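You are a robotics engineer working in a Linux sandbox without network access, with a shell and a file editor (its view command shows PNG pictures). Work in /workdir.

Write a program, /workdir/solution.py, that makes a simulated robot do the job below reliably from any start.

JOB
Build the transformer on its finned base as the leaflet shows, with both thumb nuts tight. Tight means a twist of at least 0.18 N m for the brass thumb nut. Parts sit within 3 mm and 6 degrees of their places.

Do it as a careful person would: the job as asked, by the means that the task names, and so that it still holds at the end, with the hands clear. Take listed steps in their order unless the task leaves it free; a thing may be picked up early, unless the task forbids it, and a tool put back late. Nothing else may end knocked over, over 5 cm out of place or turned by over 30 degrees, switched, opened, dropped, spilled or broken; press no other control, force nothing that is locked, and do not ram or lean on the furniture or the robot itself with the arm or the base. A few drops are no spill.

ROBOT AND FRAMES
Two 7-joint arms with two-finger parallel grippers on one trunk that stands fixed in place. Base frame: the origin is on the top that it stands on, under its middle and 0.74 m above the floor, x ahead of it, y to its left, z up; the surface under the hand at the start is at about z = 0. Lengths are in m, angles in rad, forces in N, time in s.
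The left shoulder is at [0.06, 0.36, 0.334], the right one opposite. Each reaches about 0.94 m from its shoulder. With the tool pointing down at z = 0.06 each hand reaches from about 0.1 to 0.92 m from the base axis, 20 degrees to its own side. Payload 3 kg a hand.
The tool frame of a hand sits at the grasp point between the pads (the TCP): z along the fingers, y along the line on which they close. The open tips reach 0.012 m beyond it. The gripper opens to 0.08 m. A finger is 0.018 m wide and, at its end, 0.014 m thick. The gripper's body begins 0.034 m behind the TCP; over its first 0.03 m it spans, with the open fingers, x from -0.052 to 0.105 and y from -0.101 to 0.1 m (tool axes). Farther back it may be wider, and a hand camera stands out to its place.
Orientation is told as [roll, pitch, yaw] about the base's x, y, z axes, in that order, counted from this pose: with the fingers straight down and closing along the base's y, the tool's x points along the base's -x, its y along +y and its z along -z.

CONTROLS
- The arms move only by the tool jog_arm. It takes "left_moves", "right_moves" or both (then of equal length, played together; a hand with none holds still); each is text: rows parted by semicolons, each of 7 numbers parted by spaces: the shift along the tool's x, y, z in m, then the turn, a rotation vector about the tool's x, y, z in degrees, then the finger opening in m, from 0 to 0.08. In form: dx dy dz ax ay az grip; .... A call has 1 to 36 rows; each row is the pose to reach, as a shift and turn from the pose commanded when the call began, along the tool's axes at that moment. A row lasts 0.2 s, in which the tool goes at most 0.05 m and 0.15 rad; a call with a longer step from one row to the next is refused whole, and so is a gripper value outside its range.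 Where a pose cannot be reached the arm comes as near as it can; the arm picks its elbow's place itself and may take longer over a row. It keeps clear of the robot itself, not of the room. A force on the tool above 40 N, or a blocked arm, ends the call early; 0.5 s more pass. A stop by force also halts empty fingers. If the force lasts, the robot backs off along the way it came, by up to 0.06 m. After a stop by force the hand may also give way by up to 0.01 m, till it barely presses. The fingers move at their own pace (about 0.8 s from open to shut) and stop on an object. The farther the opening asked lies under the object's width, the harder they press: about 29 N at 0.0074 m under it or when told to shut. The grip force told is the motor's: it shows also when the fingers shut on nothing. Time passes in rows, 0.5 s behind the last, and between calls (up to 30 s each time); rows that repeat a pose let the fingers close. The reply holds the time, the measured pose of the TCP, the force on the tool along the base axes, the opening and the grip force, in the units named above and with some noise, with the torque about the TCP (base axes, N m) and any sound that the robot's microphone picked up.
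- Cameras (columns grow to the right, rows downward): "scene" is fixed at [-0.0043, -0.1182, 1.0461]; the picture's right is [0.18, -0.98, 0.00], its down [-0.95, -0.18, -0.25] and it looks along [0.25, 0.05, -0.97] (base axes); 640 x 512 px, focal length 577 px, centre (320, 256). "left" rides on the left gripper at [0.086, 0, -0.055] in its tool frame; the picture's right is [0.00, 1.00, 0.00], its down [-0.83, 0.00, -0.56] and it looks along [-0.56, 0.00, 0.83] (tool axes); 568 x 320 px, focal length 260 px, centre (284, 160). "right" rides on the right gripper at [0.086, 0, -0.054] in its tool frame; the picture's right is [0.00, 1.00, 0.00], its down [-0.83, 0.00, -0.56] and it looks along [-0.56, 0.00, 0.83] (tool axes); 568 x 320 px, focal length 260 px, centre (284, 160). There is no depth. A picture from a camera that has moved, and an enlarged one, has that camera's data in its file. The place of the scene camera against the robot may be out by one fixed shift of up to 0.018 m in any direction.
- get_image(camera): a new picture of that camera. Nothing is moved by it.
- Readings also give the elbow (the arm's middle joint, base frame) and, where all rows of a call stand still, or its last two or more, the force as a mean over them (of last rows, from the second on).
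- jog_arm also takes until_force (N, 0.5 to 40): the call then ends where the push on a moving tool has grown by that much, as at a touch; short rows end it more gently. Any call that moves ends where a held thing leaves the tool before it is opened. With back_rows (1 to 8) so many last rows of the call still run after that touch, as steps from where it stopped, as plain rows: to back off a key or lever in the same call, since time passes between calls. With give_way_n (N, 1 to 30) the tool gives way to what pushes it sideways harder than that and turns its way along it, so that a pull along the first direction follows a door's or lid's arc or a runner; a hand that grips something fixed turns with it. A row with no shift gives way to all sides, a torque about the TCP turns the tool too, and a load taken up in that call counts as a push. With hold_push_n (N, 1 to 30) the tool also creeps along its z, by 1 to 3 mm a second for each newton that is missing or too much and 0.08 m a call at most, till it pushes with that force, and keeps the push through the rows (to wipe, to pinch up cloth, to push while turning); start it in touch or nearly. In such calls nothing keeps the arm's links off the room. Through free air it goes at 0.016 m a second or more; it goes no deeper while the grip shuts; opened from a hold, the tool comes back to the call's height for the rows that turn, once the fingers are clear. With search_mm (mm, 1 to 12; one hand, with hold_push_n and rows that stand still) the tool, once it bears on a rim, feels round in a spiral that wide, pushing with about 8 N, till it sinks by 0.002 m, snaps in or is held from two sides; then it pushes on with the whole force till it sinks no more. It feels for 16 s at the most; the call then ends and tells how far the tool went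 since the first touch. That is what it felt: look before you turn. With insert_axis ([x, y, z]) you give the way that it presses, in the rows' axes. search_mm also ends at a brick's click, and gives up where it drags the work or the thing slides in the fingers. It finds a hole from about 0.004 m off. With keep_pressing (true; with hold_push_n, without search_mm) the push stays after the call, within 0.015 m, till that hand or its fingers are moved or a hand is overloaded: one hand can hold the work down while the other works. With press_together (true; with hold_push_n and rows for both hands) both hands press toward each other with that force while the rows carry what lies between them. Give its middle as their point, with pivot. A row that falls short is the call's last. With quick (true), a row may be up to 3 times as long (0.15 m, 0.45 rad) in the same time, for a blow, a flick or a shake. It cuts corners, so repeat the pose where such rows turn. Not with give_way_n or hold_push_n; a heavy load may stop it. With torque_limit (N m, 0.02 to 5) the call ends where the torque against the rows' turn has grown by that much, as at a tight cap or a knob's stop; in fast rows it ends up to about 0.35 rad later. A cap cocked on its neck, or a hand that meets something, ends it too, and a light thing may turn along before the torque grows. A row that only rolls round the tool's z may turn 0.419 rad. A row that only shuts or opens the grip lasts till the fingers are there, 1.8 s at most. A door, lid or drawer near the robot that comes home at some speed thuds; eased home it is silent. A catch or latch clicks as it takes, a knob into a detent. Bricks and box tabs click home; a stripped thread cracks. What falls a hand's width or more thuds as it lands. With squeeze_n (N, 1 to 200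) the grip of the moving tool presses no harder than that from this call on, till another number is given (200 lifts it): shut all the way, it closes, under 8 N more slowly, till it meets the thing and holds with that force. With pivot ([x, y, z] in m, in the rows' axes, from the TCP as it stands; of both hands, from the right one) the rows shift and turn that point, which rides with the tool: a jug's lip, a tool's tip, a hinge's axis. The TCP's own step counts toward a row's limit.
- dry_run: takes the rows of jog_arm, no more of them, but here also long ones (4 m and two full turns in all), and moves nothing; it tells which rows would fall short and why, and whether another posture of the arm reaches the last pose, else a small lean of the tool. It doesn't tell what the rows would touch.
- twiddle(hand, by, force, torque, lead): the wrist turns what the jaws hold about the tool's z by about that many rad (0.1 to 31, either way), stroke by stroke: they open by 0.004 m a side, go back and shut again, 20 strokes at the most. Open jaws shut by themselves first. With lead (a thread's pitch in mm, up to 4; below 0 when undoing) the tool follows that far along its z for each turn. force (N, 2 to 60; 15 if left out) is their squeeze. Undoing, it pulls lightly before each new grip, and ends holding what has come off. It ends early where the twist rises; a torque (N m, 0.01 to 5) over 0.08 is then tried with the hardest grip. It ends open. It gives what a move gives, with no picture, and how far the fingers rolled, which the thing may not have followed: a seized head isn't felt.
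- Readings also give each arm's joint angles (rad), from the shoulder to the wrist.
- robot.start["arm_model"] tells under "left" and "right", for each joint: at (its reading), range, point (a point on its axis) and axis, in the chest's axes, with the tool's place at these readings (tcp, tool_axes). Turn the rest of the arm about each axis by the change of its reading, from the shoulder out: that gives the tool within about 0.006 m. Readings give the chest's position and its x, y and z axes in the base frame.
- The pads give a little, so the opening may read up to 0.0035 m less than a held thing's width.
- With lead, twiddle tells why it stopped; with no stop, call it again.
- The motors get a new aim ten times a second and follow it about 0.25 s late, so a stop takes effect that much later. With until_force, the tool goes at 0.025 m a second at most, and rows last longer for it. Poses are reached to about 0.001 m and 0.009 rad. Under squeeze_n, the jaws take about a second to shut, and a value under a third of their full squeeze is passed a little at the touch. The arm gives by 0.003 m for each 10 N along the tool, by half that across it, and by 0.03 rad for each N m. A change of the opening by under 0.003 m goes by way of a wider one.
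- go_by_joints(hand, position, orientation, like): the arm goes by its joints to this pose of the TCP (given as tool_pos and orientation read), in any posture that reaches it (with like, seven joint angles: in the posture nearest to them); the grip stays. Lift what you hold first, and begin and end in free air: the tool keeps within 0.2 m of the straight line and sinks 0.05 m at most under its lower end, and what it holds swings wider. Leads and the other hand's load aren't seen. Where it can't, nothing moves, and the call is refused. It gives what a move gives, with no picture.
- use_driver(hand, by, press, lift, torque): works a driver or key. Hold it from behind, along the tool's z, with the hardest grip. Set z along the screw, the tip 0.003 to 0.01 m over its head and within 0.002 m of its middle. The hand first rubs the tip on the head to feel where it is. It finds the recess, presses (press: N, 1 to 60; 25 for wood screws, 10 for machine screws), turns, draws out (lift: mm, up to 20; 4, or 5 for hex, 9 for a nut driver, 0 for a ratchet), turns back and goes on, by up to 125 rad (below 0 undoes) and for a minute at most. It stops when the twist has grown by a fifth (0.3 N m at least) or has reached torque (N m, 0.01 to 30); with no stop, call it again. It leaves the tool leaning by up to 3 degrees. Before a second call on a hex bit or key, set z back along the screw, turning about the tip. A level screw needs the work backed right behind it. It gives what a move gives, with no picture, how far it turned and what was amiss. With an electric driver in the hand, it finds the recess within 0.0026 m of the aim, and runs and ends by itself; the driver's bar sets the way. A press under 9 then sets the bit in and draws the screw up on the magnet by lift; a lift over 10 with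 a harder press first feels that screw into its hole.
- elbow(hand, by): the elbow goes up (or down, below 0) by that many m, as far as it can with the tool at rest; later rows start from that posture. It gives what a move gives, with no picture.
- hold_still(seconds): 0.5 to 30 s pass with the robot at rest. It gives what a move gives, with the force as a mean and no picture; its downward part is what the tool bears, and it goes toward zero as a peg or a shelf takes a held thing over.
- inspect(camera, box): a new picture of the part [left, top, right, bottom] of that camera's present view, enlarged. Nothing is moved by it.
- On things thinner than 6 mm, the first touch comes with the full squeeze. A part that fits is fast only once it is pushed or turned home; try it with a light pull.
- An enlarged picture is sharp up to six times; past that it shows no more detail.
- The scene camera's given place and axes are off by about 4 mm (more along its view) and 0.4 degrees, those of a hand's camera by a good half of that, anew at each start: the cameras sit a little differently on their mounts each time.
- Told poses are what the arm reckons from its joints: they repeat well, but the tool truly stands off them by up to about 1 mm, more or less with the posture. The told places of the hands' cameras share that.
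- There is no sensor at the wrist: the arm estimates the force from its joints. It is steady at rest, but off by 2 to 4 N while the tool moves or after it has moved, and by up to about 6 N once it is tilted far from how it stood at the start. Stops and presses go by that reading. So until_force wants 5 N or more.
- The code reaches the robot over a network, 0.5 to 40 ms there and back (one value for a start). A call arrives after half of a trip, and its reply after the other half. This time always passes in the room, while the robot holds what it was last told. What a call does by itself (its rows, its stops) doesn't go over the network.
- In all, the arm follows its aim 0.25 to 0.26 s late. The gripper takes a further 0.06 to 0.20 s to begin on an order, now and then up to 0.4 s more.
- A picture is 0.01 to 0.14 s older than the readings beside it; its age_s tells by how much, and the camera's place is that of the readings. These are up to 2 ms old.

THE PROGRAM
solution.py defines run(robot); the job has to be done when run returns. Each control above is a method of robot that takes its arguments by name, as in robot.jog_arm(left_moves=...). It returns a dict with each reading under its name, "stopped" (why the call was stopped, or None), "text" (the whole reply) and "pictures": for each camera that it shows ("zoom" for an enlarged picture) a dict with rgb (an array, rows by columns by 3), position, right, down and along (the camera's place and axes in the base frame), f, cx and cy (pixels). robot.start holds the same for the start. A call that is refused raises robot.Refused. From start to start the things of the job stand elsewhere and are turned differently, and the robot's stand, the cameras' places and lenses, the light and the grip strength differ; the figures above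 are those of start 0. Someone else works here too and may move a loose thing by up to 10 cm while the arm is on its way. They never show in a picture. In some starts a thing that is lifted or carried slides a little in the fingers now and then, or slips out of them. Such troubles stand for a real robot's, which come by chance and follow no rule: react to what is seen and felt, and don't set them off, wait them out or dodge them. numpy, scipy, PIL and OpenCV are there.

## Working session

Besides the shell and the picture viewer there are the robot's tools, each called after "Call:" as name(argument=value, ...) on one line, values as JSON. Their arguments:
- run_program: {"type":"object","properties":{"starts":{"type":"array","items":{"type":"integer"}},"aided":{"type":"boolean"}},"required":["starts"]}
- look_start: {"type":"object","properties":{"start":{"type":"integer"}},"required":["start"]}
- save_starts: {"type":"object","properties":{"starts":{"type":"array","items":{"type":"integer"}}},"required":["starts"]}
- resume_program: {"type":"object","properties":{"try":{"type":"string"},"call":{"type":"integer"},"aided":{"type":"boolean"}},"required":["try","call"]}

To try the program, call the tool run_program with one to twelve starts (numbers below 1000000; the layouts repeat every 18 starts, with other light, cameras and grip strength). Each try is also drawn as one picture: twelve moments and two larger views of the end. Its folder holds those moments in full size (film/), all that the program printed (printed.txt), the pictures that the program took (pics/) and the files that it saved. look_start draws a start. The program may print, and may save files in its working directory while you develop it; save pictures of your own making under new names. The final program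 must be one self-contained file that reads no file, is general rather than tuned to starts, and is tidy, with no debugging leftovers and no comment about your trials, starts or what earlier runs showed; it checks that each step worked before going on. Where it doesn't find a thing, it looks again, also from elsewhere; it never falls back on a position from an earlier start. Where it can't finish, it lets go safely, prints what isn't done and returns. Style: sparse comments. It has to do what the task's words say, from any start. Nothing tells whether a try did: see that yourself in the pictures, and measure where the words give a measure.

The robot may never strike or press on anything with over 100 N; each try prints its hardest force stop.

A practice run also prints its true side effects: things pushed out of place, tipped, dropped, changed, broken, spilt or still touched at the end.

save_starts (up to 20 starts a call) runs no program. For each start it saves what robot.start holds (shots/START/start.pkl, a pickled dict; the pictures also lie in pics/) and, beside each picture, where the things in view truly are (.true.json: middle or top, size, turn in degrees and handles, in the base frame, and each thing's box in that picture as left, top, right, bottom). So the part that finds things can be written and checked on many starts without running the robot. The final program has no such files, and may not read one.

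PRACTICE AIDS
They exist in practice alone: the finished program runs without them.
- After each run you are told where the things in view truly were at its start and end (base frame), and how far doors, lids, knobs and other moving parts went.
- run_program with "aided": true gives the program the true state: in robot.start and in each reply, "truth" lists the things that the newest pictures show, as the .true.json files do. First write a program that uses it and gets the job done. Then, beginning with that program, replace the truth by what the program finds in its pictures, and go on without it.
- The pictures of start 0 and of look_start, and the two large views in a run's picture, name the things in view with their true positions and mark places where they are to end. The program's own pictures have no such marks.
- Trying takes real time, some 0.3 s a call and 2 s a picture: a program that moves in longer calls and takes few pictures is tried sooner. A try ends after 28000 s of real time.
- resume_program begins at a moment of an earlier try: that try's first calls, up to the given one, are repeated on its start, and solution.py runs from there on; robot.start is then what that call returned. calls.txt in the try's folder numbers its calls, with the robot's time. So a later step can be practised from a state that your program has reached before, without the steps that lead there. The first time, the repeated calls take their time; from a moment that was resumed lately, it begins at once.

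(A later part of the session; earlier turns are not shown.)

```bash
cd /workdir && wc -l src/*.py && cat mk.sh && cat src/a_kin.py
```

```text
  222 src/a_kin.py
  273 src/b_vis.py
  243 src/c_mot.py
  141 src/d_find.py
  191 src/e_cell.py
  223 src/f_plan.py
  401 src/g_job.py
 1694 total
#!/bin/bash
cd /workdir; cat src/[a-z]_*.py "$@" > solution.py; python3 -m py_compile solution.py && python3 -c "import solution"; rm -rf dev.txt fits.pkl __pycache__
"""Builds the transformer: lower core, yellow coil, blue coil, upper core, clamp bar, two thumb nuts."""
import cv2
import numpy as np
from scipy.linalg import block_diag
from scipy.spatial.transform import Rotation

PI = np.pi
UP = np.array([0.0, 0.0, 1.0])
TOOL_DOWN = np.diag([-1.0, 1.0, -1.0])
CAMERA_AT = np.array([0.0858, 0.0, -0.055])
CAMERA_AXES = np.array([[0, 1, 0], [-0.8271, 0, -0.5621], [-0.5621, 0, 0.8271]]).T


class Trouble(Exception):
    """A step that did not work out."""


# ---------------------------------------------------------------- geometry

def unit(v):
    return v / np.maximum(np.linalg.norm(v, axis=-1, keepdims=True), 1e-12)


def dot(a, b):
    return np.sum(a * b, axis=-1)


def turn(vector):
    return Rotation.from_rotvec(vector).as_matrix()


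def pose(R=np.eye(3), p=(0, 0, 0)):
    T = np.eye(4)
    T[:3, :3], T[:3, 3] = R, p
    return T


def shift(x=0.0, y=0.0, z=0.0):
    return pose(p=(x, y, z))


def spin(x=0.0, y=0.0, z=0.0):
    return pose(turn([x, y, z]))


def flat(x, y, yaw, z=0.0):
    return pose(turn([0, 0, yaw]), (x, y, z))


def inv(T):
    return pose(T[:3, :3].T, -T[:3, :3].T @ T[:3, 3])


def apply(T, points):
    return np.asarray(points) @ T[:3, :3].T + T[:3, 3]


def rotvec(T):
    return Rotation.from_matrix(T[:3, :3]).as_rotvec()


def righting(v):
    """The rotation vector that sets a direction upright."""
    return unit(np.cross(v, UP)) * np.arccos(np.clip(v[2], -1, 1))


def tool_pose(point, yaw, pitch=0.0, roll=0.0):
    """Tool at a point. A positive pitch raises the camera's side; roll leans it along the closing line."""
    return pose(turn([0, 0, yaw]) @ TOOL_DOWN, point) @ spin(y=pitch) @ spin(x=roll)


def box(T, lo, hi):
    lo, hi = np.array(lo, float), np.array(hi, float)
    return T @ shift(*(lo + hi) / 2), (hi - lo) / 2


def moved(T, boxes):
    return [(T @ S, half) for S, half in boxes]


def box_distance(points, boxes):
    best = np.full(points.shape[:-1], 1.0)
    for T, half in boxes:
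        d = np.abs((points - T[:3, 3]) @ T[:3, :3]) - half
        outside = np.maximum(d, 0)
        best = np.minimum(best, np.sqrt(dot(outside, outside)) + np.minimum(d.max(-1), 0))
    return best


# ---------------------------------------------------------------- arm model

UPPER_ARM, FOREARM, ELBOW_OFFSET, WRIST_OFFSET, HAND_LENGTH = 0.316, 0.384, 0.0825, 0.088, 0.207
LINKS = [(0, 0, 0), (0, 0, -1), (0, UPPER_ARM, 1), (ELBOW_OFFSET, 0, 1), (-ELBOW_OFFSET, FOREARM, -1),
         (0, 0, 1), (WRIST_OFFSET, 0, 1)]
# link (-1 is the foot), centre and radius
ARM_BALLS = np.array([
    (-1, 0, 0, -.32, .078), (-1, 0, 0, -.28, .068), (-1, 0, 0, -.23, .062), (-1, -.08, .04, -.31, .06),
    (-1, -.08, -.04, -.31, .06), (-1, -.07, 0, -.26, .06),
    (0, 0, 0, -.17, .058), (0, 0, -.005, -.12, .058), (0, 0, -.045, -.07, .056), (0, 0, -.075, 0, .058),
    (0, 0, -.025, 0, .06),
    (1, 0, 0, .025, .06), (1, 0, 0, .075, .058), (1, 0, -.07, .045, .056), (1, 0, -.12, 0, .057), (1, 0, -.17, 0, .057),
    (2, 0, 0, -.1, .058), (2, .035, .02, -.05, .055), (2, .08, .06, 0, .054), (2, .08, .02, 0, .054),
    (3, 0, 0, .02, .054), (3, 0, 0, .06, .054), (3, -.05, .04, .025, .055), (3, -.08, .095, 0, .056),
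    (4, 0, 0, -.23, .055), (4, 0, .045, -.18, .045), (4, 0, .075, -.13, .032), (4, 0, .087, -.08, .032),
    (4, 0, .082, 0, .05), (4, 0, .03, 0, .05),
    (5, 0, 0, .0, .05), (5, .045, 0, 0, .045), (5, .088, .038, 0, .046), (5, .088, -.015, 0, .046),
    (6, 0, 0, .07, .046)])
ARM_LINK = ARM_BALLS[:, 0].astype(int)
HAND_BALLS = np.array(
    [(0, y, -.054, .022) for y in np.linspace(-.081, .081, 9)]
    + [(0, y, -.085, .026) for y in np.linspace(-.076, .076, 7)]
    + [(-.04, y, z, .014) for y in (-.007, .007) for z in (-.055, -.072)]
    + [(.045, 0, -.082, .012), (.065, 0, -.073, .012), (.092, 0, -.06, .023)])


def hand_balls(opening):
    """The gripper as balls (x, y, z, radius) in the tool's frame; the last twelve are the fingers."""
    half = opening / 2
    fingers = [(x, s * (half + y), z, r) for s in (-1, 1) for x in (-.003, .003)
               for y, z, r in ((.007, -.008, .008), (.007, .005, .007), (.017, -.024, .009))]
    return np.vstack([HAND_BALLS, fingers])


class Kinematics:
    def __init__(self, start, side):
        model = start['arm_model'][side]
        self.mirror = 1.0 if side == 'right' else -1.0
        self.shoulder = np.array(start['chest position']) + model['point'][1]
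        self.low, self.high = np.array(model['range']).T
        self.sign = np.array([self.mirror, 1, self.mirror, -1, self.mirror, -1, self.mirror])
        self.zero = np.array([0, 0, 0, 0, 0, PI, 0])

    def frames(self, q):
        """Axes and origins of the foot, the seven links and the tool, for rows of joint readings."""
        angles = np.atleast_2d(q) * self.sign + self.zero
        n = len(angles)
        x, y, z = (np.tile(e, (n, 1)) for e in np.eye(3))
        p = np.tile(self.shoulder, (n, 1))
        axes, origins = [np.stack([x, y, z], -1)], [p]
        for (a, d, twist), angle in zip(LINKS, angles.T):
            p = p + a * x
            if twist:
                y, z = twist * z, -twist * y
            c, s = np.cos(angle)[:, None], np.sin(angle)[:, None]
            x, y = c * x + s * y, c * y - s * x
            p = p + d * z
            axes.append(np.stack([x, y, z], -1))
            origins.append(p)
        axes.append(np.stack([-x, -y, z], -1))
        origins.append(p + HAND_LENGTH * z)
        return np.stack(axes, 1), np.stack(origins, 1)

    def tool(self, q):
        R, p = self.frames(q)
        return pose(R[0, -1], p[0, -1])

    def balls(self, q, carried):
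        """Centres and radii of the arm's balls, followed by the given ones that ride with the tool."""
        R, p = self.frames(q)
        link = np.r_[ARM_LINK + 1, np.full(len(carried), 8)]
        local = np.vstack([ARM_BALLS[:, 1:], carried])
        return np.einsum('nbij,bj->nbi', R[:, link], local[:, :3]) + p[:, link], local[:, 3]

    def postures(self, T, count=72):
        """Joint readings that give the pose, sampled over the last joint's range."""
        last = np.linspace(self.low[6] + .03, self.high[6] - .03, count) * self.mirror
        x6 = -np.cos(last)[:, None] * T[:3, 0] + np.sin(last)[:, None] * T[:3, 1]
        z6 = np.cross(T[:3, 2], x6)
        reach = T[:3, 3] - HAND_LENGTH * T[:3, 2] - WRIST_OFFSET * x6 - self.shoulder
        distance, w = np.linalg.norm(reach, axis=1), unit(reach)
        e = ELBOW_OFFSET
        a, b = UPPER_ARM * FOREARM - e * e, -e * (UPPER_ARM + FOREARM)
        found = []
        with np.errstate(invalid='ignore', divide='ignore'):
            bend = (distance ** 2 - UPPER_ARM ** 2 - FOREARM ** 2 - 2 * e * e) / (2 * np.hypot(a, b))
            q4 = np.arctan2(b, a) - np.arccos(bend)
            c, s = np.cos(q4)[:, None], np.sin(q4)[:, None]
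            wx = (e - e * c - FOREARM * s) / distance[:, None]
            wz = (UPPER_ARM - e * s + FOREARM * c) / distance[:, None]
            along = dot(w, z6)[:, None]
            e1 = unit(z6 - along * w)
            k = (c * wz - s * wx) / (s * wz + c * wx) * along / np.sqrt(1 - along ** 2)
            for swing in (1, -1):
                n = k * e1 + swing * np.sqrt(1 - k * k) * np.cross(w, e1)
                x3, z3 = wx * w + wz * n, wz * w - wx * n
                x4, z5 = c * x3 + s * z3, c * z3 - s * x3
                x5 = np.cross(z5, z6)
                q5 = np.arctan2(-dot(x5, np.cross(x4, z5)), dot(x5, x4))
                q6 = np.arctan2(dot(x6, z5), dot(x6, x5))
                for lean in (1, -1):
                    q1, q2 = np.arctan2(lean * z3[:, 1], lean * z3[:, 0]), lean * np.arccos(z3[:, 2])
                    x2 = np.c_[np.cos(q1) * np.cos(q2), np.sin(q1) * np.cos(q2), -np.sin(q2)]
                    q3 = np.arctan2(x3[:, 1] * np.cos(q1) - x3[:, 0] * np.sin(q1), dot(x3, x2))
                    found.append(np.c_[q1, q2, q3, q4, q5, (q6 + 1) % (2 * PI) - 1, last])
            q = (np.vstack(found) - self.zero) * self.sign
            return q[self.slack(q) > .025]

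    def slack(self, q):
        return np.minimum(q - self.low, self.high - q).min(-1)


POST = [box(np.eye(4), (-.11, -.028, .07), (.085, .028, .105)), box(np.eye(4), (-.045, -.045, 0), (.045, .045, .07)),
        box(np.eye(4), (-.022, -.022, 0), (.022, .022, 1.0))]


def ball_gap(a, ra, b, rb):
    d2 = dot(a, a)[..., :, None] + dot(b, b)[..., None, :] - 2 * a @ np.swapaxes(b, -1, -2)
    return (np.sqrt(np.maximum(d2, 0)) - ra[:, None] - rb).min((-1, -2))


def body_gap(centres, radii, other):
    """Spare distance of an arm (rows of balls) from itself, the post and the other arm."""
    link = np.r_[ARM_LINK, np.full(len(radii) - len(ARM_LINK), 7)]
    forearm = np.zeros(len(link), bool)
    forearm[np.flatnonzero(link == 4)[:3]] = True
    pairs = [(link >= 4, link == -1, .04), (link >= 4, link == 0, .03), (link >= 5, link == 1, .028),
             (link == 7, forearm, .025)]
    gaps = [ball_gap(centres[:, a], radii[a], centres[:, b], radii[b]) - margin for a, b, margin in pairs]
    moving = link >= 1
    gaps.append((box_distance(centres[:, moving], POST) - radii[moving]).min(1) - .004)
    gaps.append(ball_gap(centres[:, moving], radii[moving], *other) - .047)
    return np.min(gaps, 0)
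```

```bash
cd /workdir && cat src/c_mot.py
```

```text
# ---------------------------------------------------------------- motion

OPEN = 0.08
PARK = np.array([-1.3, -0.6, 0.0, 2.4, 0.0, 1.2, 0.0])
EASY = np.array([0.0, 0.0, 0.0, 2.1, 0.0, 1.0, -0.8])
TRAVEL_GAP, TRAVEL_HEIGHT, TRAVEL_FOLD = 0.025, 0.125, 2.84
NOTHING = np.zeros((0, 4))


class Arm:
    """One arm with its gripper and camera. The cell tells it what stands in the room."""

    def __init__(self, cell, side):
        self.cell, self.side = cell, side
        self.kin = Kinematics(cell.robot.start, side)
        self.nominal_mount = pose(Rotation.from_matrix(CAMERA_AXES).as_matrix(), CAMERA_AT)
        self.mount, self.calibrated = self.nominal_mount, False
        self.grip, self.load, self.in_hand = OPEN, None, None
        self.random = np.random.default_rng(1)
        self.read(cell.robot.start)

    @property
    def other(self):
        return next(arm for arm in self.cell.arms if arm is not self)

    @property
    def busy(self):
        return np.abs(self.q - PARK).max() > .3

    def read(self, reply):
        side = self.side
        self.T = pose(Rotation.from_euler('xyz', reply[side + '_orientation']).as_matrix() @ TOOL_DOWN, reply[side + '_tool_pos'])
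        self.q = np.array(reply[side + '_joint angles'])
        self.width, self.squeeze = reply[side + '_gripper_width'], reply[side + '_finger_force']

    def act(self, control, **arguments):
        reply = getattr(self.cell.robot, control)(**arguments)
        for arm in self.cell.arms:
            arm.read(reply)
        return reply

    # ---- clearance

    def carried(self):
        load = NOTHING if self.load is None else self.load.shape.balls(self.in_hand)
        return np.vstack([hand_balls(self.width), load])

    def bulk(self, q=None):
        centres, radii = self.kin.balls(self.q if q is None else q, self.carried())
        return centres[0], radii

    def gaps(self, q, boxes, carried, other):
        """For rows of joint angles: the distance to the things in the room, the height, and the spare distance to the robot."""
        centres, radii = self.kin.balls(q, carried)
        first = np.searchsorted(ARM_LINK, 2)
        outer, r = centres[:, first:], radii[first:]
        return np.c_[(box_distance(outer, boxes) - r).min(1), (outer[..., 2] - r).min(1), body_gap(centres, radii, other)]

    def postures(self, poses, boxes, other=None):
        """Clear postures at the first pose from which the arm can jog through the others, with their ease."""
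        other = self.other.bulk(PARK) if other is None else other
        start = q = ease = None
        for T in poses:
            found = self.kin.postures(T)
            if q is not None and len(found):
                apart = np.abs(found[None] - q[:, None]).max(2)
                step = np.linalg.norm(T[:3, 3] - last[:3, 3]) * 4 + np.linalg.norm(rotvec(inv(last) @ T)) * 1.5
                near = apart.min(1) < .15 + step
                found, start, ease = found[apart.argmin(1)[near]], start[near], ease[near]
            if not len(found):
                return np.zeros((0, 7)), np.zeros(0)
            centres, radii = self.kin.balls(found, hand_balls(.05))
            links = slice(np.searchsorted(ARM_LINK, 2), len(ARM_LINK))
            room = np.minimum(box_distance(centres[:, links], boxes), centres[:, links, 2]) - radii[links]
            spare = np.minimum(body_gap(centres, radii, other), room.min(1) - .02)
            here = np.minimum(np.minimum(spare / .025, self.kin.slack(found) / .3), 1)
            here[(found[:, 3] > (TRAVEL_FOLD if q is None else 2.92)) | (found[:, 3] < .6)] = -1
            start, ease = (found, here) if q is None else (start, np.minimum(ease, here))
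            q, start, ease, last = found[ease > 0], start[ease > 0], ease[ease > 0], T
            if not len(q):
                break
        return start, ease

    def posture(self, poses, other=None):
        q, ease = self.postures(poses, self.cell.obstacles(), other)
        if not len(q):
            return None
        return q[np.argmax(ease - .06 * np.linalg.norm(q - EASY, axis=1) - .06 * np.linalg.norm(q - self.q, axis=1))]

    def roll_room(self):
        """How far back and ahead the open hand can roll."""
        room = []
        for way in (-1, 1):
            q = self.q + way * np.arange(0, 5.8, .1)[:, None] * np.eye(7)[6] * self.kin.mirror
            gaps = self.gaps(q, self.cell.furniture(), hand_balls(.04), self.other.bulk())
            slack = np.minimum(q - self.kin.low, self.kin.high - q)[:, 6]
            spare = np.min([gaps[:, 0] - .012, gaps[:, 2], (slack - .2) * .05], 0)
            passable = np.cumprod(spare > min(spare[0], 0) - .003)
            room.append(way * .1 * max(np.flatnonzero(passable * spare > 0), default=0))
        return room

    # ---- long moves, by the joints

    def route(self, goal):
        """Joint angles that lead round everything to a goal, found by growing a tree of free moves from each end."""
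        boxes, carried, other = self.cell.obstacles(), self.carried(), self.other.bulk()
        ends, wanted = np.array([self.q, goal]), np.array([TRAVEL_GAP, TRAVEL_HEIGHT, 0])
        lacking, tips = np.minimum(self.gaps(ends, boxes, carried, other) - wanted, 0), self.kin.frames(ends)[1][:, -1]

        def free_share(a, b):
            q = np.linspace(a, b, int(np.abs(b - a).max() / .04) + 3)
            near = np.clip(1.8 - np.linalg.norm(self.kin.frames(q)[1][:, -1:] - tips, axis=2) / .15, 0, 1)
            least = wanted + (near[..., None] * lacking).min(1) - .002
            return np.cumprod((self.gaps(q, boxes, carried, other) >= least).all(1)).mean()

        if free_share(*ends) == 1:
            return [goal]
        low, high = self.kin.low + .12, self.kin.high - .12
        low[3], high[3] = .7, TRAVEL_FOLD - .05
        trees = [[[end]] for end in ends]
        for k in range(1500):
            centre = self.q + np.clip(self.random.uniform(-.5, 1.5), 0, 1) * (goal - self.q)
            target = np.clip(centre + self.random.normal(0, self.random.uniform(.2, min(.6 + k / 200, 1.6)), 7), low, high)
            for tree in trees[::(-1) ** k]:
                path = tree[np.argmin(np.linalg.norm(np.array([path[-1] for path in tree]) - target, axis=1))]
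                share = free_share(path[-1], target)
                if share < 1:
                    target = path[-1] + .7 * share * (target - path[-1])
                    if np.abs(target - path[-1]).max() < .08:
                        break
                tree.append(path + [target])
            else:
                if share == 1:
                    return self.pull_taut(trees[0][-1] + trees[1][-1][-2::-1], free_share)[1:]
        raise Trouble(f'no clear way for the {self.side} arm')

    def pull_taut(self, path, free_share):
        for _ in range(25 * (len(path) - 2)):
            i = self.random.integers(1, len(path) - 1)
            a, b = path[i - 1], path[i + 1]
            q = path[i] + self.random.uniform(0, 1, 7) ** 2 * ((a + b) / 2 - path[i])
            if len(path) > 3 and free_share(a, b) == 1:
                del path[i]
            elif free_share(a, q) == 1 and free_share(q, b) == 1:
                path[i] = q
        return path

    def travel(self, goal):
        for node in self.route(goal):
            hops = int(np.ceil(np.max(np.abs(node - self.q) / [.8, .8, .8, .8, 1, 1, 2])))
            for q in np.linspace(self.q, node, hops + 1)[1:]:
                self.hop(q)

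    def hop(self, q):
        T = self.kin.tool(q)
        angles = Rotation.from_matrix(T[:3, :3] @ TOOL_DOWN).as_euler('xyz')
        try:
            self.expect_free(self.act('go_by_joints', hand=self.side, position=T[:3, 3].tolist(),
                                      orientation=angles.tolist(), like=q.tolist()))
        except self.cell.robot.Refused:
            for between in np.linspace(self.q, q, 4)[1:]:
                self.move(self.kin.tool(between), .045, .02)

    def park(self):
        if self.busy:
            self.travel(PARK)

    def go(self, poses):
        """Goes to the first pose, in a posture that suits the others too."""
        q = self.posture(poses)
        if q is None:
            raise Trouble(f'a pose is beyond the {self.side} arm')
        self.other.park()
        self.travel(q)

    def gets_to(self, T):
        try:
            self.go([T])
        except Trouble:
            return False
        return True

    # ---- short moves, in straight lines

    def rows(self, target, pace):
        change = inv(self.T) @ target
        step = np.r_[change[:3, 3], rotvec(change)]
        count = int(np.clip(np.ceil(max(np.linalg.norm(step[:3]) / pace, np.linalg.norm(step[3:]) / .13)), 1, 35))
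        step[3:] = np.degrees(step[3:])
        return '; '.join(' '.join('%.5f' % v for v in (*step * min(k / count, 1), self.grip)) for k in range(1, count + 2))

    def jog(self, target, pace=.03, **options):
        return self.act('jog_arm', **{self.side + '_moves': self.rows(target, pace)}, **options)

    def move(self, target, pace=.03, tolerance=.003):
        for _ in range(2):
            self.expect_free(self.jog(target, pace))
            if np.linalg.norm(self.T[:3, 3] - target[:3, 3]) < tolerance:
                return
        raise Trouble(f'the {self.side} arm fell short')

    def roll(self, angle, advance=0.0):
        """Turns the hand about its own axis and advances it along that; tells the twist against the turn."""
        shares = np.linspace(0, 1, int(abs(angle) / .4) + 2)[1:]
        rows = ['0 0 %.5f 0 0 %.3f %.5f' % (advance * s, np.degrees(angle) * s, self.grip) for s in shares]
        reply = self.act('jog_arm', **{self.side + '_moves': '; '.join(rows)})
        self.expect_free(reply)
        return -self.T[:3, 2] @ reply[self.side + '_wrist_torque']

    def press(self, force, rows, **options):
        still = '; '.join(['0 0 0 0 0 0 %.5f' % self.grip] * rows)
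        return self.act('jog_arm', **{self.side + '_moves': still}, hold_push_n=force, **options)

    def expect_free(self, reply):
        if reply['stopped']:
            raise Trouble(f'the {self.side} arm was stopped: {reply["stopped"]}')

    def set_grip(self, opening, **options):
        self.grip = float(np.clip(opening, 0, OPEN))
        return self.jog(self.T, **options)

    # ---- the camera

    def view(self, points=None):
        """A picture from this hand, enlarged round some points if any are given."""
        width, height, f = self.cell.lens[self.side]
        zoom = 1
        if points is not None:
            q = apply(inv(self.T @ self.mount), points)
            uv = np.clip(f * q[:, :2] / np.maximum(q[:, 2:], .01) + [width / 2, height / 2], 0, [width, height])
            zoom = np.clip(np.min([width, height] / (np.ptp(uv, axis=0) + 4)), 1, 6)
        if zoom < 1.15:
            picture = self.cell.robot.get_image(camera=self.side)['pictures'][self.side]
        else:
            half = np.array([width, height]) / zoom / 2
            middle = np.clip((uv.min(0) + uv.max(0)) / 2, half, [width, height] - half)
            corners = [int(round(v)) for v in (*(middle - half), *(middle + half))]
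            picture = self.cell.robot.inspect(camera=self.side, box=corners)['pictures']['zoom']
        axes = np.c_[picture['right'], picture['down'], picture['along']] @ self.nominal_mount[:3, :3].T
        holder = pose(Rotation.from_matrix(axes).as_matrix(), self.T[:3, 3])
        return View(picture, holder, self.mount, finger_boxes(holder, self.width))
```

```bash
cd /workdir && cat src/f_plan.py
```

```text
# ---------------------------------------------------------------- planning

class Step:
    """A part, its seat on the base, the height at which it first meets its guide, and the grasp that suits the seat."""

    def __init__(self, name, shape, bottom, entry, height, offset=0.0, pitch=0.0, x=0.0, rest=0):
        self.name, self.shape, self.entry = name, shape, entry
        self.seat = shift(x, 0, bottom) @ shape.rests[rest]
        self.seats = [self.seat @ S for S in shape.symmetries if S[2, 2] > 0]
        self.grasp = inv(self.seat) @ tool_pose((x - offset, 0, bottom + height), 0, pitch)
        self.high = STUD_TOP + .03 - bottom


COIL_SEAT, BAR_SEAT = PLATE_TOP + YOKE, PLATE_TOP + 2 * CORE_HEIGHT
STEPS = [Step('lower core', CORE, PLATE_TOP, .0067, .032, .002, -.21),
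         Step('yellow coil', YELLOW, COIL_SEAT, .0226, .0145, .0135),
         Step('blue coil', BLUE, COIL_SEAT + .017, .0056, .023),
         Step('upper core', CORE, PLATE_TOP + CORE_HEIGHT, .0214, .034, rest=1),
         Step('clamp bar', BAR, BAR_SEAT, .018, .0135),
         Step('first nut', NUT, BAR_SEAT + .01, .008, .015, x=STUDS[0]),
         Step('second nut', NUT, BAR_SEAT + .01, .008, .015, x=STUDS[1])]


def span(shape, G):
    return np.abs(G[:3, 1]) @ shape.size if not (shape.round and abs(G[2, 1]) < .5) else shape.size[0]


def back(T, distance):
    return T @ shift(z=-distance)


def headroom(T, opening):
    """How far the hand is above the table; its body has to keep farther off than the fingertips."""
    balls = hand_balls(opening)
    return (apply(T, balls[:, :3])[:, 2] - balls[:, 3] - .003 * (balls[:, 2] < -.03)).min()


def side_grasps(thing, pitches):
    """Poses of the tool, in the thing's frame, that have the pads flat on two opposite faces, each with its awkwardness."""
    shape, R = thing.shape, thing.T[:3, :3]
    if not shape.round:
        lines = list(R.T)
    elif abs(R[2, 2]) > .99:
        lines = [R @ [np.cos(a), np.sin(a), 0] for a in np.arange(6) * PI / 6]
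    else:
        lines = [R[:, 2], unit(np.cross(R[:, 2], UP))]
    for y in [s * line for line in lines for s in (1, -1) if abs(line[2]) < .45]:
        z = unit(y[2] * y - UP)
        centre = pose(np.c_[np.cross(y, z), y, z], thing.middle)
        width = span(shape, inv(thing.T) @ centre)
        length, _, top = np.abs(apply(inv(centre) @ thing.T, shape.points)).max(0)
        offsets = [0, -.005, .005] + ([] if length < .018 else [.011 - length, length - .011])
        for offset in offsets if width < .067 else []:
            for pitch in pitches:
                T = centre @ shift(offset, 0, .01 - top) @ spin(y=pitch)
                rise = max(0, .0015 - headroom(T, width + .012))
                if rise < .0145:
                    yield inv(thing.T) @ shift(z=rise) @ T, abs(offset) * 12 + abs(pitch) * .3 + rise * 25


def turns(step, thing):
    """Rotations that set the thing the way up that the step needs or, from upside down, halfway there."""
    ups = np.unique(np.round([(thing.T @ S)[:3, :3] @ step.seat[2, :3] for S in step.shape.symmetries], 5), axis=0)
    highest = ups[:, 2].max()
    if highest < -.8:
        ups = [s * axis for axis in thing.T[:3, :2].T for s in (1, -1)]
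    return [righting(up) for up in ups if up[2] > highest - .3]


def release_pose(thing, G, rotation):
    """How to let go of a thing so that it settles turned by a rotation: the cost, its pose then, and its pose at rest."""
    shape, angle = thing.shape, np.linalg.norm(rotation)
    leans = np.arange(0, 1.3, .05)
    poses = [shape.grounded(pose(turn(unit(rotation) * (angle - lean))) @ shift(*-thing.middle) @ thing.T) for lean in leans]
    heights = np.array([apply(T, shape.balance)[2] for T in poses])
    toppling = max(.1, leans[np.argmax(np.diff(heights, append=0) < 0)])
    options = []
    for lean, T in zip(leans[leans < min(.82 * toppling, angle) + .01], poses):
        drop = max(0, .001 - headroom(T @ G, span(shape, G) + .014))
        options.append(((.7 * lean + 35 * drop) / toppling + 10 * heights[0], lean, shift(z=drop) @ T))
    cost, _, T = min(options)
    return cost, T, poses[0]


class Grasp:
    """An arm, the tool's pose in a thing's frame, the opening, and how far behind it the approach begins."""

    def __init__(self, arm, thing, G, opening, run_up, merit):
        self.arm, self.thing, self.G, self.opening, self.run_up, self.merit = arm, thing, G, opening, run_up, merit
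        self.rest = thing.T


class Planner:
    def __init__(self, cell):
        self.cell, self.tried = cell, []

    def try_grasp(self, arm, thing, G, boxes):
        T, shape = thing.T @ G, thing.shape
        if headroom(T, span(shape, G) + .012) < .0005:
            return None
        if any(who is arm and np.abs((T - other) * [1, 1, 1, 15]).max() < .15 for who, other in self.tried):
            return None
        for spare in (.024, .012):
            opening = min(OPEN, span(shape, G) + spare)
            gap = min(hand_gap(back(T, d), opening, boxes + POST) for d in (0, .015, .03, .05))
            if gap > .003:
                break
        else:
            return None
        points = apply(thing.T, np.vstack([shape.points, shape.edges[::5, :3]]))
        swept = points + .006 * UP - np.arange(.01, .07, .01)[:, None, None] * T[:3, 2]
        if box_distance(swept, boxes + POST).min() < min(.002, box_distance(points, boxes + POST).min() - .001):
            return None
        for run_up in (.14, .1, .06):
            if hand_gap(back(T, run_up), OPEN, boxes + POST) > .008:
                ease = arm.postures([back(T, run_up), back(T, run_up / 2), T], boxes)[1]
                if len(ease):
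                    return Grasp(arm, thing, G, opening, run_up, ease.max() + min(gap, .015) * 40 + run_up * 3 + spare * 10)
        return None

    def seat_path(self, step, seat, in_hand):
        T = self.cell.base.T @ seat @ inv(in_hand)
        path = [shift(z=step.high) @ T, shift(z=step.high / 2) @ T, T]
        return path + [T @ spin(z=a) for a in np.arange(.5, 2.1, .5)] if step.shape.round else path

    def best_seat(self, arm, step, in_hand):
        """The best of the seat's equal turns for this arm, with its ease."""
        boxes = self.cell.furniture() + POST + [t.shape.hull(t.T) for t in self.cell.things if t.shape is not BASE]
        best = (None, 0)
        for seat in step.seats:
            path = self.seat_path(step, seat, in_hand)
            gap = min(hand_gap(T, .06, boxes) for T in path)
            ease = arm.postures(path, boxes)[1] if gap > .004 else []
            if len(ease) and ease.max() * min(gap / .02, 1) > best[1]:
                best = (seat, ease.max() * min(gap / .02, 1))
        return best

    def direct_grasps(self, step, thing, boxes, seat_ease):
        for S in step.shape.symmetries:
            G = S @ step.grasp
            if (thing.T @ S)[2, :3] @ step.seat[2, :3] > .65 and abs((thing.T @ G)[2, 1]) < .25:
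                for arm, ease in seat_ease.items():
                    grasp = self.try_grasp(arm, thing, G, boxes) if ease else None
                    if grasp:
                        grasp.merit += ease + .25 * arm.busy
                        yield grasp

    def free_places(self, thing):
        """Level poses on open table, the roomiest and nearest first."""
        grid = np.array([(x, y, .01) for x in np.arange(.2, .53, .04) for y in np.arange(-.45, .46, .05)])
        feet = [box(shift(*arm.kin.shoulder[:2]), (-.1, -.1, 0), (.1, .1, .3)) for arm in self.cell.arms]
        room = box_distance(grid, self.cell.obstacles(thing) + POST + feet) - np.linalg.norm(thing.shape.size) / 2
        merit = np.minimum(room, .1) * 6 - np.linalg.norm(grid - thing.middle, axis=1) * .3 - np.linalg.norm(grid - [.34, 0, 0], axis=1) * .5
        return [flat(*grid[i, :2], yaw) for i in np.argsort(-merit)[:14] if room[i] > .015 for yaw in np.arange(8) * PI / 4]

    def transfers(self, thing, rotations, boxes, count):
        """The best grasps with which the thing can be laid down turned, each with its poses when let go and at rest."""
        options = []
        for G, awkward in side_grasps(thing, (0, -.25, -.45, -.6, .3, .55, .75, .9, 1.05)):
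            cost, release, rest = min((release_pose(thing, G, r) for r in rotations), key=lambda o: o[0])
            if cost < 3.5:
                options.append((awkward + cost, G, release, rest))
        found = []
        for cost, G, release, rest in sorted(options, key=lambda o: o[0]):
            for grasp in filter(None, (self.try_grasp(arm, thing, G, boxes) for arm in self.cell.arms)):
                grasp.merit += .15 * grasp.arm.busy - 1.5 * cost
                found.append((grasp, release, rest))
            if len(found) >= count:
                break
        return sorted(found, key=lambda f: -f[0].merit)

    def best_place(self, step, grasp, release, rest, boxes, seat_ease):
        shape, options = grasp.thing.shape, []
        for T in self.free_places(grasp.thing):
            there = self.try_grasp(grasp.arm, Thing(shape, T @ release), grasp.G, boxes)
            if there:
                settled = Thing(shape, T @ rest)
                rotations = turns(step, settled)
                if np.linalg.norm(rotations[0]) < .1:
                    onward = list(self.direct_grasps(step, settled, boxes, seat_ease))
                else:
                    onward = [g for g, _, _ in self.transfers(settled, rotations, boxes, 1)]
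                if onward:
                    there.merit += max(g.merit for g in onward)
                    there.rest = settled.T
                    options.append(there)
            if len(options) > 4:
                break
        return max(options, key=lambda g: g.merit, default=None)

    def spare_place(self, arm):
        """Where the held thing can be laid down the way up that it was taken."""
        thing = arm.load
        rest = thing.shape.grounded(shift(*-thing.middle) @ thing.T)
        for drop in (0, .005, .015):
            for T in self.free_places(thing):
                place = self.try_grasp(arm, Thing(thing.shape, shift(z=drop) @ T @ rest), inv(arm.in_hand), self.cell.obstacles())
                if place:
                    place.rest = T @ rest
                    return place
        raise Trouble(f'no room to lay the {thing.shape.name} down')

    def plan(self, step):
        """A grasp, and either None (the part can go straight to its seat) or the grasp as it is where the part is laid first."""
        cell = self.cell
        seat_ease = {arm: self.best_seat(arm, step, inv(step.grasp))[1] for arm in cell.arms}
        if not any(seat_ease.values()):
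            raise Trouble('its seat is out of reach')
        things = sorted(cell.known(step.shape), key=lambda thing: np.linalg.norm(turns(step, thing)[0]) + len(turns(step, thing)) // 4)
        direct = [grasp for thing in things for grasp in self.direct_grasps(step, thing, cell.obstacles(thing), seat_ease)]
        if direct:
            return max(direct, key=lambda grasp: grasp.merit), None
        for thing in things:
            boxes = cell.obstacles(thing)
            for rotations in (turns(step, thing), [np.zeros(3)]):
                for grasp, release, rest in self.transfers(thing, rotations, boxes, 12)[:6]:
                    place = self.best_place(step, grasp, release, rest, boxes, seat_ease)
                    if place:
                        return grasp, place
        self.tried.clear()
        raise Trouble('no way to take hold of it')
```

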